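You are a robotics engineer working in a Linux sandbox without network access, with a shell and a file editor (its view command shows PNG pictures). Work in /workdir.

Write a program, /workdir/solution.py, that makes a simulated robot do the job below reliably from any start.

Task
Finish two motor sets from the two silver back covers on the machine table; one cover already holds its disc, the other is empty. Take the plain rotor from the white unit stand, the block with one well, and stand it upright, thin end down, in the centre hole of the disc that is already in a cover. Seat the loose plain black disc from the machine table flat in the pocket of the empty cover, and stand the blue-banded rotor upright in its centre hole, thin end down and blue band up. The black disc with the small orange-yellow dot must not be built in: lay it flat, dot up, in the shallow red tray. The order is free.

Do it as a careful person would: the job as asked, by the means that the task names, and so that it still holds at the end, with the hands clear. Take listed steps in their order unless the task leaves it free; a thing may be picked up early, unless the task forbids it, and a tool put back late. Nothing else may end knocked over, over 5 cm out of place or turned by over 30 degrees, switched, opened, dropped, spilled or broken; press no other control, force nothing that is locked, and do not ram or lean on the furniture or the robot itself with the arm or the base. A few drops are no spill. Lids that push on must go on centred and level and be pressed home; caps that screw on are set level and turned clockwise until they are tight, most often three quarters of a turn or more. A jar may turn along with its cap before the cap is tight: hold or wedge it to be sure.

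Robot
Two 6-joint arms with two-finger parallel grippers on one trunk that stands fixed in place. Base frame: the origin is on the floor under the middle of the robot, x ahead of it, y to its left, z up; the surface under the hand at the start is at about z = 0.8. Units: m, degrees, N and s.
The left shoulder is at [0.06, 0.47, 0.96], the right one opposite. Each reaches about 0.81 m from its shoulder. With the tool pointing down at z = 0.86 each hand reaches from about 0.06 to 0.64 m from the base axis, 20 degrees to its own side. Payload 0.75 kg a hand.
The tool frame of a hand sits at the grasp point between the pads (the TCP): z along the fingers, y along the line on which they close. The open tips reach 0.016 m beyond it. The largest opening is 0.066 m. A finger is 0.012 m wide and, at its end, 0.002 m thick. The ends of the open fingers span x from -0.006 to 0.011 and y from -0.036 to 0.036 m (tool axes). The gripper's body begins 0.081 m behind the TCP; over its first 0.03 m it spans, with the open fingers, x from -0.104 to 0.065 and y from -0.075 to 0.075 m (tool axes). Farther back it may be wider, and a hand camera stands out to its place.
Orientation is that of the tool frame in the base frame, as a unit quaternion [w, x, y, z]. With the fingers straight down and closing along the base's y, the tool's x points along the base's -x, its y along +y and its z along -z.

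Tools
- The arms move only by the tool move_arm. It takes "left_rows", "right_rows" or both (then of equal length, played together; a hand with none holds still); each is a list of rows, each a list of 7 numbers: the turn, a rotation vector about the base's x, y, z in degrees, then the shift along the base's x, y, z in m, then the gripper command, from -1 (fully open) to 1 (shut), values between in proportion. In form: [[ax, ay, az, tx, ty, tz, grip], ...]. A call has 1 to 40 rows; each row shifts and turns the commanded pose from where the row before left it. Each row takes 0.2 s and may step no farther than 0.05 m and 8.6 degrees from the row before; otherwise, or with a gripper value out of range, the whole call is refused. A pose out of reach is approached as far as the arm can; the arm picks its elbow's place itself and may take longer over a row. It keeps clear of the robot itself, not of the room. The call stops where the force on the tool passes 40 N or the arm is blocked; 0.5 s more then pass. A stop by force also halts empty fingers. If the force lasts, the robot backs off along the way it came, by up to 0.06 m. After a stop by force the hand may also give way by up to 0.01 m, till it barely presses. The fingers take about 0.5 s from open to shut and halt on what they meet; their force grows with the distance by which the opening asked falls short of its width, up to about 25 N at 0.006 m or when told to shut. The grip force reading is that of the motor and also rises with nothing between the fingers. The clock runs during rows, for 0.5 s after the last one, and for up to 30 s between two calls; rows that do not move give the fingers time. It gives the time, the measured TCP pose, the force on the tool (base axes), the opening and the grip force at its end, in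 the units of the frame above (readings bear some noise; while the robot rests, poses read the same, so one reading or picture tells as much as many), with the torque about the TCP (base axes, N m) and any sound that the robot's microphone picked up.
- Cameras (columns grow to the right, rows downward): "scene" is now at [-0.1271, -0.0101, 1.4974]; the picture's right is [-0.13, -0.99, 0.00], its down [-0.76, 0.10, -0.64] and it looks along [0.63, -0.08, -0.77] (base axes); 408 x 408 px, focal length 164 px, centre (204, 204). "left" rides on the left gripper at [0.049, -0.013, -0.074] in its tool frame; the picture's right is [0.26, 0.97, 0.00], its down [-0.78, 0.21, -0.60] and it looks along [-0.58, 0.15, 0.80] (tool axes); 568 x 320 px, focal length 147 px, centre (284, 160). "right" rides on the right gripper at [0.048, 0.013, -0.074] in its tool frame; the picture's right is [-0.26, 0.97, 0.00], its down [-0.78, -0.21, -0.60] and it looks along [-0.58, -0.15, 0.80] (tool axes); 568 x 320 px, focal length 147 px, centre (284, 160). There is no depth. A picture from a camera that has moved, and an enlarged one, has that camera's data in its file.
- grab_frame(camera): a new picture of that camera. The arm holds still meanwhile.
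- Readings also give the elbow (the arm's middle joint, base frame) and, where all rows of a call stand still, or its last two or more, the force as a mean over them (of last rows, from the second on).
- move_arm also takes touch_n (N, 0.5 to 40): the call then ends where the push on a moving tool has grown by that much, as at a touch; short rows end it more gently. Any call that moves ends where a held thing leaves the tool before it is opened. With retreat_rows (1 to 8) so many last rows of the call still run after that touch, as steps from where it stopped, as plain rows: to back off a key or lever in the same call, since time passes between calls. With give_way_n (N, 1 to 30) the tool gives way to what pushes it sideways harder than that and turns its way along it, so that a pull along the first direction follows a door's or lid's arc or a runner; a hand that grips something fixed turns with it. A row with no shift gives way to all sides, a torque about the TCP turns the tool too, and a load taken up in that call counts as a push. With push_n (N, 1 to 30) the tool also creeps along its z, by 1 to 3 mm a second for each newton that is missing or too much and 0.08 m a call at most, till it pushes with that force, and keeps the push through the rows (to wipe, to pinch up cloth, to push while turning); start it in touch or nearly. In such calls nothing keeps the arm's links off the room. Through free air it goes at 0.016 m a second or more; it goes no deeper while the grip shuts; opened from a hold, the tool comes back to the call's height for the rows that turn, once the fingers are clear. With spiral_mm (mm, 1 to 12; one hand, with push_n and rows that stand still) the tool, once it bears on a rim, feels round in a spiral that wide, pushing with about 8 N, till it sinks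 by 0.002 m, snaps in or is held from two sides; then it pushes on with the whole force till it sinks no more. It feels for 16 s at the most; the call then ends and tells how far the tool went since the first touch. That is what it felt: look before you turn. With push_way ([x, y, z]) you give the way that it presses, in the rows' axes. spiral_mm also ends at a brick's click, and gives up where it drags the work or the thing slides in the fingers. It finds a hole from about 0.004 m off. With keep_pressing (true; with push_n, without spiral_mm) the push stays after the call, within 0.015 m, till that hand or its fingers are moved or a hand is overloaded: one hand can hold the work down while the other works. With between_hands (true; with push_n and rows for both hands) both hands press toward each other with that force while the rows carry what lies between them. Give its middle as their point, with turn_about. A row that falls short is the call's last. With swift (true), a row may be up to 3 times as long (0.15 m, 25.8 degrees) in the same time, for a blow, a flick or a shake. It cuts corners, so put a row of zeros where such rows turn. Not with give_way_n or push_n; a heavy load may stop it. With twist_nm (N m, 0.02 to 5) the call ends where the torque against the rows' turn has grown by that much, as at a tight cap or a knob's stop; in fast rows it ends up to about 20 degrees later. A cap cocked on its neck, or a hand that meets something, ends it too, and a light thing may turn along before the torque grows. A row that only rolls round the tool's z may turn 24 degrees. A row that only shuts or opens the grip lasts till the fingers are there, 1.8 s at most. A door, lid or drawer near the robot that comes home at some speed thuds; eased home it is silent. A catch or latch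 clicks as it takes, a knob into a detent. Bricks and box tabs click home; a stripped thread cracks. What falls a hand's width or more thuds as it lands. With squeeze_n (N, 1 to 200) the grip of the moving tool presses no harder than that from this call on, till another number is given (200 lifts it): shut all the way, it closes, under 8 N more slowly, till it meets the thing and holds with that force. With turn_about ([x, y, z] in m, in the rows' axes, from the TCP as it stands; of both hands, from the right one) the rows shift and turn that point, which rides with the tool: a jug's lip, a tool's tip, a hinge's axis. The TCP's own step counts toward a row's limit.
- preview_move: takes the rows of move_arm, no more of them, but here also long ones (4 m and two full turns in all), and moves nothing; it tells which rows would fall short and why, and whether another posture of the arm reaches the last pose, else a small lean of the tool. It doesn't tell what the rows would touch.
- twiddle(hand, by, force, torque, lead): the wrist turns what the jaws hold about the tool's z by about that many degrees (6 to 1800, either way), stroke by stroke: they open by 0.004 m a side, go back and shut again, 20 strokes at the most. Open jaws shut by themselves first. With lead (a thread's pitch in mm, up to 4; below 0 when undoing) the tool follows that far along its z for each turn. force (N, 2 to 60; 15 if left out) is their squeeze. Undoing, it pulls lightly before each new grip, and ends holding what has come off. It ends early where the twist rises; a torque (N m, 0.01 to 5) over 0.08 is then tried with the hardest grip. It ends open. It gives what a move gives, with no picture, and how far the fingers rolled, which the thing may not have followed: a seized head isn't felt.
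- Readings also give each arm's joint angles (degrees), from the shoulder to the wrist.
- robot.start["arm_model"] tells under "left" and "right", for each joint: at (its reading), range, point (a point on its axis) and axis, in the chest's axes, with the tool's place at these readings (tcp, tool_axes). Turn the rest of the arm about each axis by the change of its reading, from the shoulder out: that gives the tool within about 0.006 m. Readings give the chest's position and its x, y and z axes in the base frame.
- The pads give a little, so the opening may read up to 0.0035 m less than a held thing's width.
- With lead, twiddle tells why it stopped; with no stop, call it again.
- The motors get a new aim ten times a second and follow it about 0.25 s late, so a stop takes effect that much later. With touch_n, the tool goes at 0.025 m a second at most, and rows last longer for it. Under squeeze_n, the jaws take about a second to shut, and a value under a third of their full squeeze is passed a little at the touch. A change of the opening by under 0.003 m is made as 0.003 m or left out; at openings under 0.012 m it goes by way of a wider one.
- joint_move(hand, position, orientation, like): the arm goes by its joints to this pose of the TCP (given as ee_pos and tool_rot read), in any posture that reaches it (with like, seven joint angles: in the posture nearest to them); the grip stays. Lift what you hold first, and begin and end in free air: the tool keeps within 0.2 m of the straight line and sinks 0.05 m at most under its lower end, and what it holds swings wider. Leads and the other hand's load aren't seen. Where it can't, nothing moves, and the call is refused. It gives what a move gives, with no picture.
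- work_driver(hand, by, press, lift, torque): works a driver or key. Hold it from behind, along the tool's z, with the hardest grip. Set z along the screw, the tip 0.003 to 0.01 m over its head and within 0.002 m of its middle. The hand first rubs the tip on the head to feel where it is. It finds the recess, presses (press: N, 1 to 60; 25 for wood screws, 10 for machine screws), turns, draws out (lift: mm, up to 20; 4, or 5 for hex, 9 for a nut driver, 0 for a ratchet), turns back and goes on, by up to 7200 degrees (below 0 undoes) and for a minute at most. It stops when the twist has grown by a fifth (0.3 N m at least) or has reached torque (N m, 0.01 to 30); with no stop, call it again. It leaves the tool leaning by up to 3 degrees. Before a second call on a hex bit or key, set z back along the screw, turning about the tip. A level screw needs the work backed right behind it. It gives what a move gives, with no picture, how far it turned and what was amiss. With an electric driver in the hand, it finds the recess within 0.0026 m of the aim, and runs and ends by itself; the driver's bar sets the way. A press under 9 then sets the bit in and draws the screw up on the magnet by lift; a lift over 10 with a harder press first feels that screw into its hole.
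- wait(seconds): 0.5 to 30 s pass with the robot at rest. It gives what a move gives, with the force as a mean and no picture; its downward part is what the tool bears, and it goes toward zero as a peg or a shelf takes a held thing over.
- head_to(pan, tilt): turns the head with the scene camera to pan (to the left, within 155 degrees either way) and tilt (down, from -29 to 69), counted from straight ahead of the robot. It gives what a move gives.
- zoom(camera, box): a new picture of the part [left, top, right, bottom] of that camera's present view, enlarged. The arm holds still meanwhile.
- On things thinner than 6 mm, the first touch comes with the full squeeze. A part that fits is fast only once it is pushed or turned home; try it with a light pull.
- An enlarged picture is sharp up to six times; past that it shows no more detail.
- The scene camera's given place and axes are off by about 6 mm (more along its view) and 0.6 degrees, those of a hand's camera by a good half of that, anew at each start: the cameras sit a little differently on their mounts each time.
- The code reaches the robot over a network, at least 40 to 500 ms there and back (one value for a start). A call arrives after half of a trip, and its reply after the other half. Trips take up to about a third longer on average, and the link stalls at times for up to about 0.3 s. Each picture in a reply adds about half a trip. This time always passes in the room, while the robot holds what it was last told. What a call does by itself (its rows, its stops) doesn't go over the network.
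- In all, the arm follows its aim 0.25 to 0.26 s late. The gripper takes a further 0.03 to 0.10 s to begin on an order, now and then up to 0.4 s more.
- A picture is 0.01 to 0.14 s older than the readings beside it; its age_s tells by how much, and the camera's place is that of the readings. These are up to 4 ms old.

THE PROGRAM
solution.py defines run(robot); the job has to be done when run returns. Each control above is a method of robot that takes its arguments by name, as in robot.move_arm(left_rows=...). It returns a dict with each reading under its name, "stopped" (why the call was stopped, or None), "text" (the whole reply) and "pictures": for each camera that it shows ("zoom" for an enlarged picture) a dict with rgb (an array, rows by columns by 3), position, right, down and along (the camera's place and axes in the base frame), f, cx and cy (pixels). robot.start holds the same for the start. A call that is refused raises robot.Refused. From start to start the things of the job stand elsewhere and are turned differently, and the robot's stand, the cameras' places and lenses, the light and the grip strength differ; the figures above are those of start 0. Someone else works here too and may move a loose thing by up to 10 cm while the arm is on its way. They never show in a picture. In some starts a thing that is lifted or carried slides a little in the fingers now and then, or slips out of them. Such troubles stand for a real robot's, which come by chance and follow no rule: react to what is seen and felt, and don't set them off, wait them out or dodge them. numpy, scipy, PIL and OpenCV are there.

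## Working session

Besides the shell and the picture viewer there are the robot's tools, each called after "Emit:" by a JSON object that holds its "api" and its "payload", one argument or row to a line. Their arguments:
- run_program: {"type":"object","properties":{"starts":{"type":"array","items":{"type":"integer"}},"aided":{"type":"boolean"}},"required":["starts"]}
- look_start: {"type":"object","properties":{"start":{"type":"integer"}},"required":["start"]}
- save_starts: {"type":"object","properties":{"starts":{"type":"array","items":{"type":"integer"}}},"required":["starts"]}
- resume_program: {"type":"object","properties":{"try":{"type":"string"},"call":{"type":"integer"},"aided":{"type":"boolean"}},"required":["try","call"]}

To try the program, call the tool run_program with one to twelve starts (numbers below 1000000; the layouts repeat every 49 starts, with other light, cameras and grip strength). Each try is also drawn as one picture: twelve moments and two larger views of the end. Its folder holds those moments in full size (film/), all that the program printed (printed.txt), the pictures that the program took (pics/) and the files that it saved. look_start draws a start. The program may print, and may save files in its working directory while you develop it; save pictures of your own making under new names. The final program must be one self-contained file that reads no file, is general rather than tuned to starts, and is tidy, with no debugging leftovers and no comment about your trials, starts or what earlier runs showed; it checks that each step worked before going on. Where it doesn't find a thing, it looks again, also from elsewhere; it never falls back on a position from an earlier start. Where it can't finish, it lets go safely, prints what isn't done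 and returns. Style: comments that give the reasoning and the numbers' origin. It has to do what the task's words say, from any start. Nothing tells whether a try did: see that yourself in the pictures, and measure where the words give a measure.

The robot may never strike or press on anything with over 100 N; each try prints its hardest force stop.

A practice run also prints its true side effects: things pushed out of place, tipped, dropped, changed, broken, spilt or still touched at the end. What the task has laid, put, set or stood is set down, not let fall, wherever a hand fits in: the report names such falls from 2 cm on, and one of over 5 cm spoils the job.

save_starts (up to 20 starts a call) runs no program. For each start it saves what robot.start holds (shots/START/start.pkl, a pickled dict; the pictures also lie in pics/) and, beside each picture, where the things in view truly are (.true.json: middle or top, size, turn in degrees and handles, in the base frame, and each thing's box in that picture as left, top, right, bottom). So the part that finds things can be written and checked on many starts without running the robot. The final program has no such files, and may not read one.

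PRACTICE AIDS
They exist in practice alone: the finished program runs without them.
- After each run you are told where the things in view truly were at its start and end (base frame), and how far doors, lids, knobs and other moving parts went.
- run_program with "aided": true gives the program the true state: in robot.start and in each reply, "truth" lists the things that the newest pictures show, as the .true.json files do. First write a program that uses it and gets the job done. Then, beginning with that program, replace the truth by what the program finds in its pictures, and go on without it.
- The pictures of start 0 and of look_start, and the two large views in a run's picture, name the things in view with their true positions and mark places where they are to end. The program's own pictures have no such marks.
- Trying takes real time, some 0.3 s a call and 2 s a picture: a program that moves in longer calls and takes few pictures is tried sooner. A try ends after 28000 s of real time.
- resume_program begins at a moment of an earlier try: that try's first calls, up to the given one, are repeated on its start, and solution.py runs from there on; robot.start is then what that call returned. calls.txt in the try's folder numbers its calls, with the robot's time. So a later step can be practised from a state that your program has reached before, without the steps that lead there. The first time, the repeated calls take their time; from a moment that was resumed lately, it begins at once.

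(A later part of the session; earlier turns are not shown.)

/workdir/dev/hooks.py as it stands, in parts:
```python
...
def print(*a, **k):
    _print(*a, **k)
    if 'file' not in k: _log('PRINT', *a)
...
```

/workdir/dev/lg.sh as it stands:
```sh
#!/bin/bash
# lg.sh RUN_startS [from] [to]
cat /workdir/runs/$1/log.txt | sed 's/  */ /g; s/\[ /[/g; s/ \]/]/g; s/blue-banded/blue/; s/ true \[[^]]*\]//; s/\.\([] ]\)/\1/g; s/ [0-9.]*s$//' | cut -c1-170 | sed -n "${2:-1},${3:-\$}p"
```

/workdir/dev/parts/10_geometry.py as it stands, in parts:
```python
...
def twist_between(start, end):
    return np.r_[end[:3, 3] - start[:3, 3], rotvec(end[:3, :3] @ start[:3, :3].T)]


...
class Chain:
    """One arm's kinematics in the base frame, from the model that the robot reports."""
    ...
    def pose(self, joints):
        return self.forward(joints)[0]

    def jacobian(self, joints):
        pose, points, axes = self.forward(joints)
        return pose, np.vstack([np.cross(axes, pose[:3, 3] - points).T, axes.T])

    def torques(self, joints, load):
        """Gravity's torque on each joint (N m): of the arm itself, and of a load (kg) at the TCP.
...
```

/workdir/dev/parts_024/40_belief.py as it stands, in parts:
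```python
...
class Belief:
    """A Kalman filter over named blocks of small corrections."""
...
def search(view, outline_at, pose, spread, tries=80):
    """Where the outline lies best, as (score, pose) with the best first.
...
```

Emit:
{"api": "resume_program", "payload": {
  "try": "026_start22",
  "call": 146,
  "aided": true
}}

```text
start 22: the program ran to its end; ended at 236 s after 3 calls; force stops 0; side effects: spare rotor is still touched; picture: runs/027_start22/film.png
truly, at the start (base frame, m): rotor middle [0.527, 0.065, 0.912], turned -90.0 degrees; inertia disc bore top [0.465, 0.23, 0.798], turned -102.0 degrees; inertia disc middle [0.366, -0.19, 0.804], turned -171.0 degrees; back cover pocket top [0.505, -0.141, 0.813], turned 81.0 degrees; blue banded rotor middle [0.505, -0.252, 0.82], turned -90.0 degrees; inertia disc bore top [0.366, -0.19, 0.785], turned 12.0 degrees; test disc middle [0.375, -0.034, 0.806], turned 27.0 degrees; red reject tray top [0.733, -0.23, 0.803], turned 61.0 degrees; back cover middle [0.505, -0.141, 0.812], turned 83.0 degrees; bench scale middle [0.46, -0.45, 0.809], turned -90.0 degrees; bench scale tare button middle [0.374, -0.505, 0.819], slid to -0.0 (shut 0.0, open 0.002); arbor press ram middle [0.71, -0.45, 1.123], slid to 0.0 (shut 0.0, open 0.039); top drawer middle [0.486, 0.626, 0.637], slid to 0.0 (shut 0.0, open 0.34); back button middle [0.622, 0.4, 0.839], slid to -0.0 (shut 0.0, open 0.004); red reject tray middle [0.733, -0.23, 0.815], turned 61.0 degrees; arbor press lever middle [0.716, -0.495, 1.228], turned to -0.0 degrees (shut 0.0, open 90.0)
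truly, at the end (base frame, m): rotor middle [0.466, 0.23, 0.88], turned -109.0 degrees; inertia disc bore top [0.465, 0.23, 0.798], turned -102.0 degrees; inertia disc middle [0.532, -0.153, 0.817], turned 157.0 degrees; back cover pocket top [0.532, -0.154, 0.813], turned 50.0 degrees; blue banded rotor middle [0.506, -0.124, 0.879], turned 56.0 degrees; inertia disc bore top [0.532, -0.153, 0.798], turned -20.0 degrees; red reject tray top [0.73, -0.229, 0.803], turned 61.0 degrees; back cover middle [0.532, -0.154, 0.812], turned 52.0 degrees; white unit stand middle [0.527, 0.065, 0.834], turned -90.0 degrees; green rack middle [0.645, 0.01, 0.811], turned -90.0 degrees; red reject tray middle [0.73, -0.229, 0.815], turned 61.0 degrees; inertia disc middle [0.465, 0.23, 0.817], turned -90.0 degrees; bench scale middle [0.46, -0.45, 0.809], turned -90.0 degrees; back cover middle [0.465, 0.23, 0.812], turned -90.0 degrees; index button middle [0.622, 0.45, 0.839], slid to -0.0 (shut 0.0, open 0.004); back button middle [0.622, 0.4, 0.839], slid to -0.0 (shut 0.0, open 0.004)
truly, parts that move: bench scale tare button slides from 0 (shut) to 2 (open) mm: -0 at the start, -0 to -0 on the way, -0 at the end; arbor press ram slides from 0 (shut) to 39 (open) mm: 0 at the start, 0 to 0 on the way, 0 at the end; top drawer slides from 0 (shut) to 340 (open) mm: 0 at the start, 0 to 0 on the way, 0 at the end; back button slides from 0 (shut) to 4 (open) mm: -0 at the start, -0 to -0 on the way, -0 at the end; arbor press lever turns from 0 (shut) to 90 (open) degrees: -0 at the start, -0 to -0 on the way, -0 at the end; gauge measure button slides from 0 (shut) to 4 (open) mm: -0 at the start, -0 to -0 on the way, -0 at the end; gauge probe slides from 0 (shut) to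 60 (open) mm: -0 at the start, -0 to -0 on the way, -0 at the end; index button slides from 0 (shut) to 4 (open) mm: -0 at the start, -0 to -0 on the way, -0 at the end
right_ee_pos [0.4881, -0.126, 0.9167]
right_tool_rot [0.41, -0.549, 0.649, 0.331]
right_ft_force [6.8, 4.6, 0.0]
right_gripper_width 0.0184
right_gripper_force 33.0
stopped None
text clock: 234.6
left_ee_pos: [0.3348, 0.439, 1.0448]
left_tool_rot: [0.006, 0.01, 1.0, -0.011]
left_ft_force: [-1.1, 0.8, 0.1]
left_wrist_torque: [-0.04, -0.02, 0.0]
left_gripper_width: 0.0536
left_gripper_force: 0.1
left_joint angles: [5.6, -16.0, 0.0, 109.9, 1.2, 85.4, 4.3]
left_elbow: [0.034, 0.4717, 1.265]
right_ee_pos: [0.4881, -0.126, 0.9167]
right_tool_rot: [0.41, -0.549, 0.649, 0.331]
right_ft_force: [6.8, 4.6, 0.0]
right_wrist_torque: [-0.01, 0.16, 0.27]
right_gripper_width: 0.0184
right_gripper_force: 33.0
right_joint angles: [23.1, 28.6, 0.0, 100.4, 87.6, 48.0, -121.3]
right_elbow: [0.24, -0.393, 1.195]
right joints allow a turn about the tool's z of: [290.0, -50.0]
chest position: [0.0002, -0.0001, 0.9601]
chest axes: [[1.0, 0.0, 0.0], [0.0, 1.0, 0.0], [0.0, 0.0, 1.0]]
head pan, tilt: [2.1, 38.8]
{'name': 'rotor', 'centre': [0.466, 0.23, 0.88], 'size': [0.04, 0.04, 0.16], 'yaw': -109.0, 'tilt': 0, 'foot_top_z': [0.8, 0.96]}
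{'name': 'back cover pocket', 'top': [0.532, -0.154, 0.813], 'size': [0.063, 0.063], 'yaw': 50.0}
{'name': 'blue banded rotor', 'centre': [0.506, -0.124, 0.879], 'size': [0.04, 0.04, 0.16], 'yaw': 56.0, 'tilt': 12, 'foot_top_z': [0.795, 0.963]}
{'name': 'back cover', 'centre': [0.532, -0.154, 0.812], 'size': [0.08, 0.08, 0.024], 'yaw': 52.0, 'tilt': 0, 'foot_top_z': [0.8, 0.824]}
{'name': 'back cover', 'centre': [0.465, 0.23, 0.812], 'size': [0.08, 0.08, 0.024], 'yaw': -90.0, 'tilt': 0, 'foot_top_z': [0.8, 0.824]}
```

```bash
cd /workdir/runs/027_start22; python3 -c "
import cv2, numpy as np
a,b,c=[cv2.imread(n+'.png') for n in 'abc']
print(a.shape,b.shape,c.shape)
b=cv2.resize(b,(640,640))
top=np.vstack([a,c])
cv2.imwrite('/tmp/m.png',np.hstack([top,b]))"
```

```text
(320, 568, 3) (408, 408, 3) (320, 568, 3)
```

View /tmp/m.png

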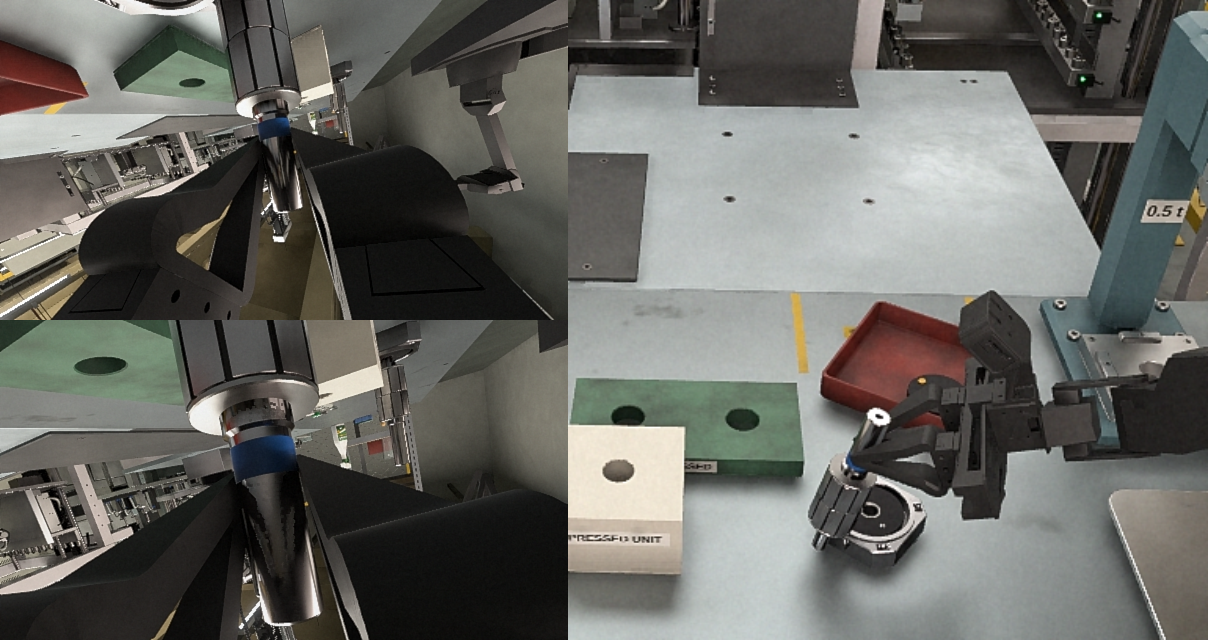

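```bash
cd /workdir/dev; ./lg.sh 026_start20 | grep -n "" | sed -n '/TAKE dotted/,$p' | grep -v "scene \(stand\|tray\|filled\|plain rotor\)" | cut -d: -f2- | cut -c1-150 | head -210
```

```text
 168.6 c112 TAKE dotted disc right lean 35
 171.7 c113 jaws 66 -> 66.1
 176.9 c114 travel right to [355.9 116.9 883.8] miss [0.8 -0.8 -4.6 -0.5 0.4 -0.3] q [63.1 45.9 58.6 -7 44 23.3] zero [2.8 0.6 0.2 -6.5 -1.8 0.2]
 176.9 c114 fingers right True [-0.8 3 -3.7 0.2 -0.1 -0.1]
 176.9 c115 v056 right dotted disc ok f212 sup 0.99 n 103 sur 1.9 err [-2 1.2 -0.2] tilt 0.0/0
 176.9 c116 v057 right stand ok f300 sup 1.00 n 43 sur 2.3 err [-0.2 2.9 0.1] tilt 0.3/0
 176.9 c117 v058 right filled cover ok f309 sup 0.92 n 35 sur 1.7 err [-3 1.8 -0.1] tilt 0.2/0
 176.9 c117 v059 right built-in disc FAIL f309 None err [-3.3 2.1 0.3] tilt 0.2/0
 176.9 c117 v060 right plain rotor ok f309 sup 0.55 n 71 sur 2.4 err [-2.2 2 0.3] tilt 0.1/0
 180.0 c118 line miss [1.8 0.2 3.1 0.4 -0.2] F [4 8 -4] over -1.9
 180.0 c119 v061 right dotted disc ok f197 sup 0.99 n 103 sur 0.7 err [-2.2 1.1 -0.2] tilt 0.1/0
 181.7 c120 edge miss [0.1 -1.9 -1.1 -0.1 0.3] F [3 7 -2]
 183.1 c121 edge miss [0.2 -0.9 -0.1 0.1 0.1] F [-5 -9 -3]
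 184.9 c122 line miss [-0.4 -0.4 -1 -0.1 0.1] F [3 7 -1] over -1.9
 184.9 c123 v062 right dotted disc ok f199 sup 1.00 n 97 sur 1.1 err [-2.6 1 -0.2] tilt 0.1/0
 186.6 c124 edge miss [-0.2 0.3 1.1 0.3 0.6] F [3 4 -2]
 188.0 c125 edge miss [-1.2 -1.3 0.4 -0.4 0.7] F [-7 -12 -2]
 189.4 c126 edge miss [0.6 1.5 2.5 0.3 -0] F [9 15 -1]
 190.8 c127 edge miss [-0.4 -0.6 -0.5 -0 0.2] F [3 5 -2]
 192.2 c128 jaws 0 -> 59.2
 192.2 c129 v063 right dotted disc HELD ok f533 sup 0.95 n 87 sur 0.5 err [-2.1 1.5 -0.2] tilt 0.1/0
 192.2 c129 taken; grip error [-0.9 0.1 -0.1 0.2 0.2 -0]
 192.2 c129 SET dotted disc
 196.0 c130 line miss [-1.1 1.1 1.7 0.3 0] F [-4 -6 -5] over -1.0
 196.0 c131 v064 right dotted disc HELD ok f566 sup 0.86 n 79 sur 0.2 err [-2.1 0.6 0.4] tilt 0.5/0
 196.0 c131 relieved q [63.1 46 62.1 -6.4 39.1 22.5] over -1.0 limit 10.7
 203.7 c132 PRINT the right arm stopped: stopped in row 32 (right hand): the held thing left the tool; the commanded pose is now the measured one
 203.7 c132 PRINT the dotted disc is not in the fingers, which read 0 mm
 205.0 c133 jaws 14 -> 13.9
 213.3 c134 travel right to [330 -440 1040] miss [5.1 2.3 26.7 -0.8 -2 -0] q [4.8 -17.4 106.2 5.4 90.1 7.4] zero [2.7 0.6 0.2 -6.4 -1.6 -0]
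 213.3 c134 fingers right True [-0.6 3.1 -3.7 0.2 -0.3 -0.1]
 213.3 c134 fingers left True [-1.9 0.5 -4.7 -0 0.1 -0.1]
 213.3 c143 v068 scene empty cover ok f1236 sup 0.83 n 60 sur 0.6 err [1.2 1.8 -0.2] tilt 0.1/0
 213.3 c143 v070 scene blue rotor ok f1236 sup 0.68 n 143 sur 0.6 err [2.1 2.1 0] tilt 90.0/90
 213.3 c143 find dotted disc Disc err [6 2.5 -4.2] tilt 0.0/0
 213.3 c143 STOCK done [1, 1, 1, 0]
 213.3 c143 TAKE dotted disc right lean 25
 217.5 c144 jaws 66 -> 65.8
 225.2 c145 travel right to [650.1 -231.5 884.3] miss [2.1 -0.7 13.3 -0.1 -0.6 -0.2] q [20.4 45.2 53.2 1.8 57.1 9.9] zero [2.7 0.6 0.2 -6.4 -1.6 0]
 225.2 c145 fingers right True [-0.6 3.1 -3.7 0.2 -0.3 -0.1]
 225.2 c146 v071 right dotted disc ok f232 sup 0.89 n 93 sur 2.1 err [3.1 2.5 -4] tilt 0.0/0
 228.1 c147 line miss [0.1 -0.7 13.2 -0.3 -0.2] F [-11 -5 -3] over -1.9
 228.1 c148 v072 right dotted disc ok f207 sup 0.85 n 88 sur 1.0 err [2.1 2.5 -4] tilt 0.0/0
 229.8 c149 edge miss [0.2 -0.2 10 -0.4 0.6] F [-2 -2 -3]
 231.2 c150 edge miss [1 0.6 8 -0.1 0.1] F [16 4 -4]
 232.7 c151 edge miss [-1.1 -0.3 7.4 -0.3 0.7] F [14 5 -3]
 234.1 c152 edge miss [-1.3 -0.4 8 -0.3 0.8] F [-14 -6 -4]
 235.4 c153 edge miss [-1.2 -0.1 7.4 -0.5 0.9] F [-14 -5 -5]
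 236.8 c154 edge miss [2 0.6 8.5 -0.4 -0.1] F [3 1 -4]
 239.1 c155 line miss [0.8 1.2 8.8 0.3 -0.6] F [7 3 -4] over -1.9
 239.1 c156 v073 right dotted disc ok f194 sup 0.79 n 82 sur 0.7 err [1.6 2.8 -4] tilt 0.0/0
 240.8 c157 edge miss [0.2 0.3 11.1 0.6 -1.2] F [0 0 -3]
 242.3 c158 edge miss [0.3 0 10.3 0.4 -1.3] F [2 1 -2]
 243.8 c159 edge miss [0.5 -0.6 9.9 0 -1.4] F [8 3 -2]
 245.1 c160 edge miss [0.4 -0.8 9.6 -0 -1.4] F [17 6 -2]
 246.5 c161 edge miss [-0.8 -0.9 9.4 -0 -0.9] F [0 0 -4]
 248.0 c162 edge miss [-0.7 -0.8 10.2 -0 -0.7] F [-2 -1 -2]
 249.4 c163 jaws 0 -> 0.0
 249.4 c163 PRINT the dotted disc is not in the fingers, which read 0 mm
 250.8 c164 jaws 14 -> 13.9
 254.2 c165 line miss [2.9 0 19.7 0.3 -0.9] F [-5 -2 -1] over -2.5
 261.1 c166 travel right to [330 -440 1040] miss [0.2 1 14.5 0.1 0.3 0.2] q [3.7 -16.9 108 6.6 90.1 6.1] zero [2.7 0.7 0.2 -6.4 -1.7 0.1]
 261.1 c166 fingers right True [-0.5 3.2 -3.6 0.3 -0.3 -0.1]
 261.1 c166 fingers left True [-1.9 0.5 -4.7 -0 0.1 -0.1]
 261.1 c175 v077 scene empty cover ok f1236 sup 0.82 n 59 sur 0.5 err [0.3 2 -0.3] tilt 0.1/0
 261.1 c175 v079 scene blue rotor ok f1236 sup 0.70 n 147 sur 0.7 err [0.8 2.5 -0] tilt 90.0/90
 261.1 c175 find dotted disc Disc err [5.2 2.2 -4.2] tilt 0.0/0
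 261.1 c175 STOCK done [1, 1, 1, 0]
 261.1 c175 TAKE blue rotor right lean 60
 265.3 c176 jaws 54 -> 53.9
 272.3 c177 travel right to [449.2 -250.5 914.6] miss [-0.6 0.1 10.5 -0.4 0.9 -0.3] q [21.5 40.6 58 19 110.5 25.2] zero [2.7 0.7 0.2 -6.4 -1.7 0.1]
 272.3 c177 fingers right True [-0.5 3.2 -3.6 0.3 -0.3 -0.1]
 272.3 c178 v080 right blue rotor ok f340 sup 0.69 n 132 sur 3.9 err [1.8 1.7 -0] tilt 90.0/90
 272.3 c179 v081 right dotted disc ok f422 sup 0.75 n 78 sur 2.5 err [4.1 2.1 -4] tilt 0.0/0
 275.6 c180 line miss [1.2 -0.1 9.3 -0 0.2] F [-12 -5 -5] over -2.7
 275.6 c181 v082 right blue rotor ok f261 sup 0.69 n 127 sur 4.1 err [2.9 1.5 -0.1] tilt 90.0/90
 277.2 c182 edge miss [-1.2 1.5 6.5 -0 0.5] F [11 4 -6]
 278.6 c183 edge miss [-0.2 1.3 7.6 -0 0.2] F [11 5 -4]
 280.0 c184 edge miss [0.1 0.7 7.7 -0 0.1] F [3 2 -6]
 281.4 c185 edge miss [0.2 -0.1 10.3 -0 0.5] F [-12 -4 -6]
 282.8 c186 edge miss [0.3 0.6 5.9 -0 0.1] F [5 2 -6]
 284.2 c187 edge miss [-0.1 0.9 6.8 -0 0.2] F [-2 0 -6]
 287.4 c188 line miss [-0.5 0.4 7.4 0 -0.1] F [2 1 -5] over -2.7
 287.4 c189 v083 right blue rotor ok f190 sup 0.67 n 120 sur 4.1 err [2.2 1.6 -0.2] tilt 90.0/90
 289.1 c190 edge miss [1.2 0.7 11 -0 0.1] F [-13 -5 -4]
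 290.5 c191 edge miss [0.5 0.7 5.7 0 -0.3] F [13 5 -6]
 291.9 c192 edge miss [-0.9 0.1 7.1 -0 0.1] F [-8 -3 -6]
 293.4 c193 edge miss [0.5 0.6 6.6 0 -0.3] F [8 2 -5]
 294.8 c194 edge miss [1.2 1.9 9.2 0 -0.1] F [-12 -4 -5]
 296.2 c195 edge miss [-0.8 1 4.7 0 -0.5] F [-2 -1 -8]
 297.6 c196 jaws 0 -> 39.4
 297.6 c197 v084 right blue rotor HELD ok f174 sup 0.70 n 104 sur 2.8 err [2.2 0.4 -1.5] tilt 89.6/90
 297.6 c197 taken; grip error [-6.5 -0.2 -0.6 0.9 -0.1 -0]
 297.6 c197 SET blue rotor
 301.4 c198 line miss [3.9 1.6 6 -0 0.4] F [10 5 -13] over 0.3
 301.4 c199 v085 right blue rotor HELD ok f178 sup 0.62 n 93 sur 2.1 err [3.2 -0.1 -2.8] tilt 90.6/91
 303.8 c200 relieved q [23.2 46 61 -1.5 119.1 27.2] over -0.3 limit 10.7
 311.5 c201 travel right to [474.3 -93.1 917.6] miss [1.5 1.6 8.1 1.1 -0.1 0.7] q [26.3 26.2 100 94.8 41.9 -114.1] zero [2.7 0.6 0.2 -6.4 -1.5 0.2]
 311.5 c202 v086 right blue rotor HELD ok f180 sup 0.54 n 82 sur 3.1 err [-0.9 -3.2 -1.6] tilt 1.5/3
 311.5 c203 v087 right empty cover ok f577 sup 0.79 n 19 sur 1.5 err [-1.2 1.3 -0.3] tilt 0.1/0
 311.5 c203 v088 right plain disc FAIL f577 None err [-1.9 1.7 0.2] tilt 0.1/0
 311.5 c204 v089 right stand ok f398 sup 0.96 n 46 sur 2.3 err [-1.3 2.9 0] tilt 0.3/0
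 311.5 c205 v090 right filled cover ok f680 sup 0.65 n 20 sur 1.4 err [-3.4 2.3 -0.1] tilt 0.3/0
 311.5 c205 v091 right built-in disc FAIL f680 None err [-3.6 2.6 0.3] tilt 0.3/0
 311.5 c205 v092 right plain rotor ok f680 sup 0.60 n 64 sur 1.2 err [-2.4 2.3 0.4] tilt 0.1/0
 314.6 c206 line miss [-1.1 1.4 6.6 0.9 0.5] F [0 1 -13] over -0.2
 314.6 c207 v093 right blue rotor HELD ok f184 sup 0.56 n 85 sur 1.7 err [-0.4 -0.9 0.2] tilt 1.4/1
 314.6 c208 v094 right empty cover ok f494 sup 0.74 n 26 sur 1.2 err [-0.4 0.9 -0.3] tilt 0.1/0
 314.6 c208 v095 right plain disc ok f494 sup 1.00 n 26 sur 2.2 err [-0.8 0.6 0.1] tilt 0.1/0
 314.6 c209 v096 scene empty cover ok f1236 sup 0.84 n 51 sur 1.9 err [-0.5 1.4 -0.4] tilt 0.1/0
 314.6 c209 v097 scene plain disc ok f1236 sup 1.00 n 34 sur 1.1 err [-1.1 1.8 -0] tilt 0.1/0
 314.6 c209 v098 scene blue rotor HELD ok f1236 sup 0.79 n 126 sur 2.1 err [0.1 2.2 -0.3] tilt 0.7/0
 317.1 c210 edge miss [0.1 0.2 7 -0.4 1.2] F [-2 -2 -13]
 318.5 c211 edge miss [0.3 0.3 7 -0.6 1.3] F [-6 -5 -14]
 319.9 c212 edge miss [0.7 0.1 6.2 -0.9 1] F [-7 -4 -15]
 321.3 c213 edge miss [1.5 -0.2 5.4 -1.3 -0.1] F [-2 0 -12]
 322.7 c214 edge miss [0.7 -0.1 4 -1.3 0.8] F [2 0 -13]
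 324.1 c215 edge miss [-0.4 0.1 4.5 -1.3 1.8] F [-4 -1 -15]
 325.5 c216 dip miss [-1.9 0.2 6.6 -1.7 3.1] F [-8 -2 -13]
 327.0 c217 dip miss [-2.8 -0 7.4 -1.8 4.3] F [-6 -4 -13]
 328.4 c218 dip miss [-3.1 -0.2 10.3 -2 5.1] F [-7 -2 -13]
 330.0 c219 line miss [0.8 0.8 3.7 0.1 0.6] F [1 0 -16] over -0.1
 330.0 c220 v099 right blue rotor HELD ok f193 sup 0.59 n 89 sur 0.3 err [0.5 2.3 1.3] tilt 0.7/1
 330.0 c221 v100 right empty cover ok f500 sup 0.87 n 33 sur 1.9 err [-0.1 1.4 -0.4] tilt 0.1/0
 330.0 c221 v101 right plain disc ok f500 sup 0.93 n 37 sur 1.5 err [-0.6 1.5 0] tilt 0.1/0
 330.0 c222 v102 scene empty cover ok f1236 sup 0.83 n 50 sur 1.0 err [-0.5 1.4 -0.4] tilt 0.1/0
 330.0 c222 v103 scene plain disc ok f1236 sup 0.97 n 30 sur 1.1 err [-1.2 1.7 0] tilt 0.1/0
 330.0 c222 v104 scene blue rotor HELD ok f1236 sup 0.75 n 121 sur 0.8 err [-0.2 2.1 -0.4] tilt 0.9/1
 332.4 c223 edge miss [0.5 0 5.9 -0.4 0.5] F [-6 -3 -15]
 333.8 c224 edge miss [2.1 0.8 6.5 -0.1 0.2] F [-1 -1 -12]
 335.2 c225 edge miss [2 1 6.5 -0.2 1.2] F [-8 -2 -13]
 336.6 c226 edge miss [0.1 -1.2 3.1 -1.5 0.7] F [0 -1 -14]
 338.0 c227 edge miss [0.8 1.1 5.4 -0.9 1.2] F [2 -1 -14]
 339.4 c228 edge miss [-0.1 -0.5 3.7 -1.7 0.9] F [-3 -3 -16]
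 340.8 c229 dip miss [-0.2 -0.9 7.2 -2.1 1.6] F [1 -1 -12]
 342.2 c230 dip miss [-1.5 -0.5 6.7 -2.3 2.3] F [-6 -2 -12]
 343.8 c231 dip miss [-1.1 -1 8.6 -2.7 2.9] F [1 -1 -12]
 345.4 c232 line miss [0.9 1.4 4.1 0.2 0] F [-3 -3 -15] over 0.0
 345.4 c233 v105 right blue rotor HELD ok f192 sup 0.54 n 81 sur 0.6 err [-0 1.2 -0.3] tilt 1.0/0
 345.4 c234 v106 right empty cover ok f516 sup 0.81 n 29 sur 0.9 err [-0.9 1 -0.4] tilt 0.2/0
 345.4 c234 v107 right plain disc FAIL f516 sup 0.93 n 25 sur 5.8 err [0.6 2.3 0] tilt 0.2/0
 345.4 c235 v108 scene empty cover ok f1236 sup 0.80 n 49 sur 1.0 err [-0.7 1.3 -0.4] tilt 0.2/0
 345.4 c235 v109 scene plain disc ok f1236 sup 0.76 n 26 sur 2.2 err [0.3 2.3 0] tilt 0.2/0
 345.4 c235 v110 scene blue rotor HELD ok f1236 sup 0.78 n 125 sur 1.2 err [0.1 1.6 -0.1] tilt 0.2/0
 347.8 c236 edge miss [0.4 -0.4 3.6 -0.7 -0.4] F [-2 -2 -15]
 349.2 c237 edge miss [0.7 -0 4.4 -0.6 -0.2] F [1 1 -15]
 350.7 c238 edge miss [2.6 0.3 6.2 -0.6 0.1] F [0 0 -13]
 352.1 c239 edge miss [2.4 0.3 6.8 -0.6 1.7] F [-8 -3 -12]
 353.5 c240 edge miss [2.9 -1.5 4 -1.5 0.8] F [0 -2 -14]
 354.9 c241 edge miss [4.4 0.7 5.8 -0.2 0.5] F [13 4 -16]
 356.3 c242 dip miss [4.1 1.1 8 -0.6 0.9] F [12 5 -13]
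 357.7 c243 dip miss [3.6 0.9 8.5 -0.7 1.5] F [4 1 -14]
 359.1 c244 dip miss [2.7 0.7 9.8 -0.8 2.1] F [6 1 -14]
 360.5 c245 line miss [1.3 0.1 1.4 -0 0.1] F [6 2 -17] over 0.0
 360.5 c246 v111 right blue rotor HELD ok f193 sup 0.58 n 88 sur 1.2 err [-0.5 1.8 -0] tilt 1.4/0
 360.5 c247 v112 right empty cover ok f508 sup 0.82 n 33 sur 0.8 err [-1.3 0.8 -0.4] tilt 0.2/0
 360.5 c247 v113 right plain disc FAIL f508 sup 0.97 n 33 sur 5.7 err [0.2 2.1 0] tilt 0.2/0
 360.5 c248 v114 scene empty cover ok f1236 sup 0.79 n 48 sur 1.2 err [-0.8 1.2 -0.4] tilt 0.2/0
 360.5 c248 v115 scene plain disc ok f1236 sup 0.91 n 29 sur 2.4 err [0.2 2.2 0] tilt 0.2/0
 360.5 c248 v116 scene blue rotor HELD ok f1236 sup 0.79 n 128 sur 1.4 err [-0.4 2 0.2] tilt 0.1/0
 362.8 c249 edge miss [1.7 0.7 6.4 0.3 0.2] F [13 4 -14]
 364.4 c250 edge miss [0.2 -0.9 5 -0.1 0.9] F [14 7 -14]
 365.8 c251 edge miss [-0.6 -1.4 4 -0.5 -0] F [2 0 -16]
 367.2 c252 edge miss [0.2 -0.4 5.3 -0.2 0.3] F [19 6 -18]
 368.6 c253 edge miss [-1.5 -1.3 4 -0.5 0.8] F [1 2 -15]
 370.0 c254 edge miss [-0.3 -0.4 5.4 -0.3 0.2] F [0 1 -15]
 371.4 c255 dip miss [-2.3 -1.8 6.7 -0.9 1.3] F [-1 0 -14]
 372.8 c256 dip miss [-4.4 -2.1 7.1 -1.1 2.1] F [-1 -1 -13]
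 374.2 c257 dip miss [-4.9 -1.9 10.1 -1.2 2.4] F [-5 0 -12]
 375.8 c258 line miss [-0.2 1.4 5.1 0.1 -0.1] F [6 3 -14] over 0.1
 375.8 c259 v117 right blue rotor HELD ok f192 sup 0.62 n 93 sur 1.0 err [-0.1 1.4 0.5] tilt 1.2/1
 375.8 c260 v118 right empty cover ok f498 sup 0.80 n 28 sur 1.1 err [-1.5 1.5 -0.4] tilt 0.2/0
 375.8 c260 v119 right plain disc ok f498 sup 0.91 n 21 sur 4.5 err [-1 2.2 -0] tilt 0.2/0
 375.8 c261 v120 scene empty cover ok f1236 sup 0.81 n 51 sur 1.9 err [-1 1.2 -0.4] tilt 0.2/0
 375.8 c261 v121 scene plain disc ok f1236 sup 0.97 n 34 sur 1.7 err [-0.1 2.1 -0] tilt 0.2/0
 375.8 c261 v122 scene blue rotor HELD ok f1236 sup 0.76 n 121 sur 2.4 err [0.4 1.5 -0.3] tilt 0.0/1
 378.1 c262 edge miss [0.8 -1 7.3 -0.4 -1] F [7 3 -14]
 379.5 c263 edge miss [0 -0.7 7.9 -0.2 0.1] F [-5 -1 -14]
 380.9 c264 edge miss [-1.1 -0.8 5.7 -0.3 1.1] F [-2 -1 -14]
 382.4 c265 edge miss [-1.3 -1 4.6 -0.4 0.9] F [-2 1 -16]
 383.8 c266 edge miss [1 0.1 6.7 0.2 0.3] F [3 2 -14]
 385.2 c267 edge miss [0.9 -0.6 6.1 -0 0.4] F [3 1 -13]
 386.6 c268 dip miss [-1.5 -1.8 5.8 -0.6 1.4] F [9 3 -14]
 388.0 c269 dip miss [-3 -2.3 7.2 -0.8 2] F [-4 0 -13]
 389.4 c270 dip miss [-4.4 -2.8 9.9 -0.9 2.7] F [2 1 -14]
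 390.8 c271 line miss [0.3 -2 1.2 -0.3 0.3] F [7 1 -16] over 0.1
 390.8 c272 v123 right blue rotor HELD ok f192 sup 0.58 n 87 sur 0.8 err [0.5 1.3 0.9] tilt 0.4/1
 390.8 c273 v124 right empty cover ok f492 sup 0.89 n 39 sur 1.5 err [-0.8 0.7 -0.4] tilt 0.2/0
 390.8 c273 v125 right plain disc ok f492 sup 0.97 n 29 sur 3.9 err [-0.4 1.6 0] tilt 0.2/0
 390.8 c274 v126 scene empty cover ok f1236 sup 0.79 n 49 sur 1.2 err [-0.9 1 -0.4] tilt 0.2/0
 390.8 c274 v127 scene plain disc ok f1236 sup 1.00 n 32 sur 1.9 err [-0.3 1.9 -0] tilt 0.2/0
 390.8 c274 v128 scene blue rotor HELD ok f1236 sup 0.75 n 122 sur 2.0 err [0.2 1.7 -0.3] tilt 0.8/1
 393.1 c275 edge miss [1 0.3 8 0.3 0.3] F [-6 -1 -13]
 394.5 c276 edge miss [1.1 0.2 7.6 0.2 -0.1] F [9 4 -12]
 395.9 c277 edge miss [-0.2 -0.7 7 -0.1 0.2] F [-3 -2 -14]
 397.3 c278 edge miss [2.7 0.6 9 -0 -0.3] F [-9 -3 -12]
 398.7 c279 edge miss [0.2 0.2 6.9 -0.4 1.3] F [-6 -3 -13]
 400.1 c280 edge miss [0.9 -0.2 6.3 -0.7 0.5] F [-7 -3 -13]
 401.5 c281 dip miss [-0.3 -1.6 6.8 -1.4 1.3] F [-7 -2 -14]
 402.9 c282 dip miss [-1.2 -2.5 7 -1.9 1.6] F [-4 -2 -14]
 404.3 c283 dip miss [-1.6 -2.8 10.1 -2.1 1.8] F [-8 -2 -12]
 404.3 c283 PRINT the rotor does not go into the disc
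 406.6 c284 line miss [2 -0.7 3.8 -0.4 -0.4] F [11 3 -14] over 0.3
 406.6 c284 SET blue rotor
 406.6 c285 v129 right blue rotor HELD ok f191 sup 0.64 n 97 sur 0.7 err [-0 1.2 0.1] tilt 2.3/3
 408.9 c286 relieved q [20.4 35.8 85 74.1 78.6 -110.8] over -0.2 limit 10.7
 412.1 c287 travel right to [471.6 -98.3 919.5] miss [0.7 1.6 21.2 0.6 -1.5 -0.3] q [26 23.5 103.6 100.8 41.7 -121] zero [2.7 0.7 0.1 -6.3 -1.3 0.1]
 412.1 c288 v130 right blue rotor HELD ok f189 sup 0.56 n 86 sur 2.5 err [-0.4 1 -0.5] tilt 1.5/2
 412.1 c289 v131 right stand ok f418 sup 1.00 n 44 sur 1.7 err [-1.7 2.3 0.1] tilt 0.3/0
 412.1 c290 v132 right filled cover ok f583 sup 0.73 n 24 sur 1.0 err [-3.2 1.7 -0.2] tilt 0.3/0
```

```bash
cd /workdir/dev; for d in ../runs/02[456]_start*; do n=$(basename $d); ./lg.sh $n | grep -B1 -A40 "arm stopped" | grep -E "stopped|travel|line miss|relieved" | awk -v n=$n '/stopped/{c=0; print n, substr($0,1,150); next} {c++; if (c<=2) print "      ", substr($0,1,140)}'; done
```

```text
        190.0 c95 relieved q [67.9 32.9 84.7 -21.2 42.7 46.3] over -2.4 limit 10.7
024_start10  198.1 c96 PRINT the right arm stopped: stopped in row 28 (right hand): the held thing left the tool; the commanded pose is now the measured one
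        207.9 c98 travel right to [330 -440 1040] miss [2.1 0.5 11.5 -0.4 -0.7 -0.1] q [7.2 -16.4 108.5 -1.4 87.2 6.2] zero [-0.5 -0.2 0.6 0.9 -0.4
        227.1 c109 travel right to [649.2 -184 884.3] miss [1.3 0.5 0.9 -0.2 -0.2 -0] q [25.9 52.4 43 1 59.7 -5.8] zero [-0.5 -0.2 0.6 0.9 -0.5 0.7
024_start10  294.2 c145 PRINT the right arm stopped: stopped in row 4 (right hand): the held thing left the tool; the commanded pose is now the measured one
        306.9 c148 travel right to [330 -440 1040] miss [3.1 2.8 16.4 -1 -0.7 -0.1] q [8.1 -16.1 107.2 -2 88.4 7] zero [-0.5 -0.2 0.7 0.9 -0.6 0.8]
        323.6 c159 travel right to [449.2 -252.2 914.5] miss [0.7 1.6 5 -0.4 -0.3 0.1] q [24.1 44.9 53.8 13.2 113.2 25] zero [-0.5 -0.2 0.7 0.9 -0.
024_start7  178.5 c118 PRINT the right arm stopped: stopped in row 4 (right hand): the force on the tool passed its limit at 40 N (the readings are from after th
        181.3 c119 line miss [3.1 5 10.8 0.5 -0.4] F [3 9 -2] over 0.4
        185.6 c121 relieved q [66.7 62.4 33.2 -45.9 92 36.2] over -0.2 limit 10.2
        209.3 c140 relieved q [23.9 53.5 51.9 -1.7 123.6 27.3] over 0.2 limit 10.7
025_start11  217.7 c141 PRINT the right arm stopped: stopped in row 23 (right hand): the force on the tool passed its limit at 40 N (the readings are from after t
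        220.3 c142 line miss [-0.1 1.8 1.9 0.2 -0.4] F [2 1 -15] over 0.6
        222.8 c144 relieved q [27.5 40.4 80.7 58.2 86.6 -68.1] over -0.3 limit 10.7
        180.1 c95 relieved q [64.1 32 86.2 -9.7 37.6 27.3] over -2.4 limit 10.7
025_start12  183.8 c96 PRINT the right arm stopped: stopped in row 6 (right hand): the held thing left the tool; the commanded pose is now the measured one
        192.9 c98 travel right to [330 -440 1040] miss [1.2 2.9 7.5 0.1 0 0.1] q [5.8 -16.4 109.5 2.6 87.4 8.1] zero [1 0.3 0 -2.5 -0.7 -1.5]
        208.2 c107 travel right to [335.4 20.3 884.3] miss [-1.2 0.4 1.8 0.1 -0 -0.3] q [62.6 30.8 82.3 -9.1 43.9 27.3] zero [1 0.2 0 -2.5 -0.7 -1.
025_start12  262.9 c137 PRINT the right arm stopped: stopped in row 12 (right hand): the held thing left the tool; the commanded pose is now the measured one
        273.3 c139 travel right to [330 -440 1040] miss [2.1 1.7 6.7 0.5 1.7 -0.9] q [5.1 -15.1 108.2 3.1 88.9 8.6] zero [0.9 0.1 0.3 -2.4 -0.9 -1.
        288.2 c148 travel right to [451.3 -252.2 914.4] miss [-2 0.1 -0.4 -0.4 0.9 0] q [22.4 45.5 53.9 16.7 114.1 26.8] zero [0.9 0.1 0.3 -2.4 -0.
025_start12  307.3 c159 PRINT the right arm stopped: stopped in row 14 (right hand): the held thing left the tool; the commanded pose is now the measured one
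        317.7 c161 travel right to [330 -440 1040] miss [3.3 1.9 2.5 -0.3 0.1 0.1] q [6 -15.7 109.7 1.8 86.6 8.7] zero [0.9 0.1 0.3 -2.2 -0.8 -2]
        337.4 c170 travel right to [432.2 -248.3 914.6] miss [-2.2 -0.1 0.6 0.1 0.4 0.1] q [24.9 37.9 65.7 13.8 104.9 24.4] zero [0.9 0.1 0.3 -2.2 
        154.6 c87 relieved q [31 16.1 110.6 13.8 42.7 -52.6] over -4.4 limit 10.7
025_start13  159.5 c88 PRINT the right arm stopped: stopped in row 14 (right hand): the held thing left the tool; the commanded pose is now the measured one
        166.9 c90 travel right to [330 -440 1040] miss [2.7 1.8 5.5 -0.8 -0.4 -0.1] q [7.7 -15.9 109.3 -1.9 85 10.2] zero [-0.4 -0.1 0.4 1 1.1 -2.7
        180.8 c100 travel right to [420 -120 1060] miss [0.9 0.2 1.5 -0.2 -0.3 -0.1] q [53.8 15.5 73.9 -26.2 71.8 60] zero [-0.4 -0.1 0.5 1 1.1 -2.
        220.8 c140 relieved q [27.3 58.6 41.9 10.3 123.5 30.7] over 0.7 limit 10.7
026_start16  225.3 c141 PRINT the right arm stopped: stopped in row 3 (right hand): the force on the tool passed its limit at 40 N (the readings are from after th
        227.7 c143 relieved q [27.4 57.5 47 -0.8 125.1 27.5] over 0.5 limit 10.7
        237.4 c144 travel right to [438.2 -81.1 918.5] miss [-0.1 0.2 8.3 0.3 -0.1 0.1] q [28.9 26.5 95.6 73.5 50.8 -105.3] zero [1.9 -0 0.2 -4 -2.
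026_start17  107.5 c60 PRINT the right arm stopped: stopped in row 8 (right hand): the held thing left the tool; the commanded pose is now the measured one
        114.6 c62 travel right to [330 -440 1040] miss [1.4 3.1 0.5 -0.6 -0.2 0.1] q [7 -16.2 110.5 0.4 85.8 8.7] zero [0.4 0.1 0.3 -1 -0.6 -1.3]
        125.0 c73 travel right to [317.1 -169.1 884.2] miss [-0.2 0.1 -0.8 -0.1 0.2 0.2] q [43.7 9.8 114 15.9 47.1 -54.1] zero [0.4 0.2 0.2 -1 -0.6
026_start17  190.4 c123 PRINT the right arm stopped: stopped in row 8 (right hand): the held thing left the tool; the commanded pose is now the measured one
        199.2 c125 travel right to [330 -440 1040] miss [-1.1 2.1 11 0.2 -0.6 -0.4] q [6.6 -17.4 109.6 0.5 87.3 9.2] zero [0.2 0.4 -0.1 -0.4 -0.4 -
        213.0 c136 travel right to [384 89 883.9] miss [0.9 1.6 4.1 -0.1 0 0] q [67.9 52.6 44.9 -30.5 63.5 64.6] zero [0.1 0.4 -0.1 -0.4 -0.4 -2.1]
026_start17  234.9 c149 PRINT the right arm stopped: stopped in row 27 (right hand): the held thing left the tool; the commanded pose is now the measured one
        244.9 c151 travel right to [330 -440 1040] miss [4.5 2 10.9 0.7 -0.5 -0.8] q [6 -16.3 108.6 1.2 87.3 8.9] zero [0.2 0.4 0 -0.5 -0.5 -2.1]
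        258.4 c162 travel right to [679.3 -237.4 888.3] miss [0.3 -0.3 2.7 -0.2 0.2 0] q [23.3 56.7 33 -10 67.9 27.5] zero [0.2 0.4 0 -0.5 -0.5 -2.
026_start18  150.6 c100 PRINT the right arm stopped: stopped in row 9 (right hand): the held thing left the tool; the commanded pose is now the measured one
        159.4 c102 travel right to [330 -440 1040] miss [1.3 4.7 9.7 -0 -0.3 -0.2] q [7.7 -16.2 109.2 -2.8 89.2 11.9] zero [-0.4 -0.1 0.1 2.7 -2.4 
        170.2 c108 travel right to [402.1 73 883.9] miss [-0.2 -1 2.9 0.1 0.1 0] q [54.4 42.6 65.1 15.7 43.1 -27.1] zero [-0.4 -0.1 0 2.7 -2.4 -4.3
026_start18  231.4 c150 PRINT the right arm stopped: stopped in row 4 (right hand): the force on the tool passed its limit at 40 N (the readings are from after th
        233.1 c152 relieved q [24.7 57 45 1.7 124.7 25.4] over 0.6 limit 10.7
        242.8 c153 travel right to [501.6 -71.2 918.1] miss [2.5 0.4 7.9 1.2 0.2 0.3] q [29.8 32.8 92.1 88 43.6 -109.6] zero [-0.5 -0.3 0.3 3.2 -2.
026_start20  120.7 c72 PRINT the right arm stopped: stopped in row 14 (right hand): the held thing left the tool; the commanded pose is now the measured one
        128.5 c74 travel right to [330 -440 1040] miss [3.1 3.2 3.3 -0.5 0.3 0.1] q [4.6 -16.2 109.6 5.9 88.1 7.2] zero [2.6 0.7 0.1 -6.4 -1.9 -0.1
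        140.0 c85 travel right to [310.8 -67.2 883.5] miss [0.1 -0.6 2 0.2 -0.1 -0.1] q [55.3 24.4 88.7 6.6 62.7 -2.1] zero [2.6 0.8 0.1 -6.4 -1.9 
026_start20  203.7 c132 PRINT the right arm stopped: stopped in row 32 (right hand): the held thing left the tool; the commanded pose is now the measured one
        213.3 c134 travel right to [330 -440 1040] miss [5.1 2.3 26.7 -0.8 -2 -0] q [4.8 -17.4 106.2 5.4 90.1 7.4] zero [2.7 0.6 0.2 -6.4 -1.6 -0]
        225.2 c145 travel right to [650.1 -231.5 884.3] miss [2.1 -0.7 13.3 -0.1 -0.6 -0.2] q [20.4 45.2 53.2 1.8 57.1 9.9] zero [2.7 0.6 0.2 -6.4 
026_start20  460.7 c330 PRINT the right arm stopped: stopped in row 4 (right hand): the force on the tool passed its limit at 40 N (the readings are from after th
        462.9 c331 line miss [6.9 6.3 17.5 0.5 -2.8] F [3 3 -6] over -0.2
        464.7 c333 relieved q [24.6 27 97.3 86.7 49.2 -114.9] over -0.3 limit 10.7
        226.0 c143 relieved q [27.6 57.2 46 1.7 124.3 29.2] over 0.5 limit 10.7
026_start23  234.0 c144 PRINT the right arm stopped: stopped in row 23 (right hand): the force on the tool passed its limit at 40 N (the readings are from after t
        236.8 c146 relieved q [34 35.5 80.7 53.8 80.3 -69] over -0.3 limit 10.7
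        240.7 c147 travel right to [449.3 -13.7 918.7] miss [-0.1 2.3 12.3 0.8 -1 0] q [35.6 34 81 68.1 47.3 -94.5] zero [1.6 0.1 0.3 -3.7 -1.3 1.6
```

```bash
cd /workdir/dev; cat lib.py | head -30; cat > t24.py <<'EOF'
import sys, re, glob, pickle, numpy as np
exec(''.join(open(f).read() for f in sorted(glob.glob('parts/*.py'))))
np.set_printoptions(suppress=True, precision=1, linewidth=200)
for d in sorted(glob.glob('../runs/02[456]_start*')):
    log = open(d + '/log.txt').read().splitlines()
    start = pickle.load(open(d + '/start.pkl', 'rb')); moves = pickle.load(open(d + '/moves.pkl', 'rb'))
    for i, l in enumerate(log):
        if 'arm stopped' in l:
            c = int(re.search(r'c(\d+)', l).group(1)); m = next(x for x in moves if x['call'] > c)
            ch = Chain(start, m['side']); q = m['path'][0]
            prev = [x for x in moves if x['call'] < c and x['side'] == m['side']][-1]
            own, load = ch.torques(q, prev['mass'])
            sag = Arm.OWN_GIVE_PER_NM * own + Arm.GIVE_PER_NM * load
            b = twist_between(ch.pose(q - sag), ch.pose(q))
            play = Arm.PLAY + Arm.PLAY_PER_NM * np.abs(own + load)
            J = ch.jacobian(q)[1]
            miss = twist_between(ch.pose(m['path'][-1]), ch.pose(m['after']))
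            print(d[8:], 'slip' if 'left the tool' in l else 'force', 'pred', (Arm.FIRST_BIAS - b)[:3] * 1e3, 'got', miss[:3] * 1e3, 'shoulder play %.1f' % (J[2, 1] * play[1] * 1e3), 'dir', np.sign(q - prev['after'])[:3])
EOF
python3 t24.py
```

```text
import glob,pickle,time,sys
exec(''.join(open(f).read() for f in sorted(glob.glob('/workdir/dev/parts/*.py'))))
np.set_printoptions(suppress=True,linewidth=220,precision=2)
024_start10 slip pred [ 2.8  1.1 21.2] got [ 1.9  0.4 11.4] shoulder play -19.0 dir [-1.  1. -1.]
024_start10 slip pred [ 3.9  1.9 25.1] got [ 3.   2.7 16.3] shoulder play -21.4 dir [ 1.  1. -1.]
024_start7 force pred [ 2.3  4.6 18.2] got [ 3.   4.9 10.7] shoulder play -19.2 dir [-1. -1.  1.]
025_start11 force pred [ 4.5  4.6 25.7] got [-0.2  1.8  1.9] shoulder play -16.5 dir [ 1. -1.  1.]
025_start12 slip pred [ 1.4  2.7 13.9] got [1.1 2.5 6.9] shoulder play -14.1 dir [-1. -1. -1.]
025_start12 slip pred [ 1.9  2.5 10. ] got [2.1 2.6 6.9] shoulder play -13.1 dir [-1. -1. -1.]
025_start12 slip pred [2.2 1.3 7.8] got [3.2 1.8 2.9] shoulder play -11.4 dir [ 1. -1. -1.]
025_start13 slip pred [ 3.   2.6 11.2] got [2.9 1.8 5.5] shoulder play -12.7 dir [ 1.  1. -1.]
026_start16 force pred [ 2.8  2.  18.2] got [-2.5 -1.   1.7] shoulder play -14.1 dir [ 1. -1.  1.]
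026_start17 slip pred [2.  2.4 2.6] got [1.4 2.9 0.4] shoulder play -7.8 dir [-1. -1. -1.]
026_start17 slip pred [ 1.2  2.1 20.7] got [-1.2  1.7 10.5] shoulder play -18.4 dir [-1. -1. -1.]
026_start17 slip pred [ 3.9  1.2 21.9] got [ 4.4  1.9 10.9] shoulder play -19.4 dir [-1.  1. -1.]
026_start18 slip pred [ 2.   3.6 14.4] got [1.1 4.5 9.5] shoulder play -16.5 dir [ 1. -1. -1.]
026_start18 force pred [ 3.   1.5 18.1] got [-2.6 -1.4  0.1] shoulder play -14.2 dir [ 1. -1.  1.]
026_start20 slip pred [1.8 2.6 5.4] got [2.7 2.8 3.1] shoulder play -9.9 dir [ 1. -1. -1.]
026_start20 slip pred [ 3.7  1.3 22.8] got [ 4.3  1.8 26.1] shoulder play -19.9 dir [-1.  1. -1.]
026_start20 force pred [ 3.6  2.6 26.3] got [ 5.6  5.7 17.3] shoulder play -16.3 dir [-1. -1.  1.]
026_start23 force pred [ 1.9  3.7 28. ] got [1.6 1.  2.7] shoulder play -17.5 dir [ 1. -1.  1.]
```

```bash
cd /workdir/dev; cat ed.py; cp -r parts parts_026; python3 - <<'EOF'
import glob, pickle, numpy as np
exec(''.join(open(f).read() for f in sorted(glob.glob('parts/*.py'))))
np.set_printoptions(suppress=True, precision=2, linewidth=200)
for d in sorted(glob.glob('../runs/026_start*'))[:3]:
    start = pickle.load(open(d + '/start.pkl', 'rb'))
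    for side in ('left','right'):
        a = Arm(None, Belief(), side) if False else None
        class R: pass
        R.start = start
        a = Arm(R, Belief(), side)
        sag = twist_between(a.read_pose, a.chain.pose(a.aim(a.joints)))
        print(side, -np.r_[sag[:3]*1e3, sag[3:] @ a.read_pose[:3,:3]/DEG])
EOF
```

```text
def sub(p,*pairs):
    p='/workdir/dev/'+p;s=open(p).read()
    for a,b in pairs:
        assert s.count(a)==1,(p,a,s.count(a))
        s=s.replace(a,b)
    open(p,'w').write(s)
left [-0.18 -0.11 -6.9   0.72  0.85 -0.04]
right [ 0.59  0.49 -8.15  0.8   0.86 -0.05]
left [ 0.61  0.37 -6.86  0.67  0.84 -0.06]
right [ 0.19  0.08 -8.98  0.82  0.93 -0.01]
left [ 0.38  0.28 -6.86  0.71  0.89  0.03]
right [ 1.02  1.18 -6.8   0.87  0.68 -0.07]
```

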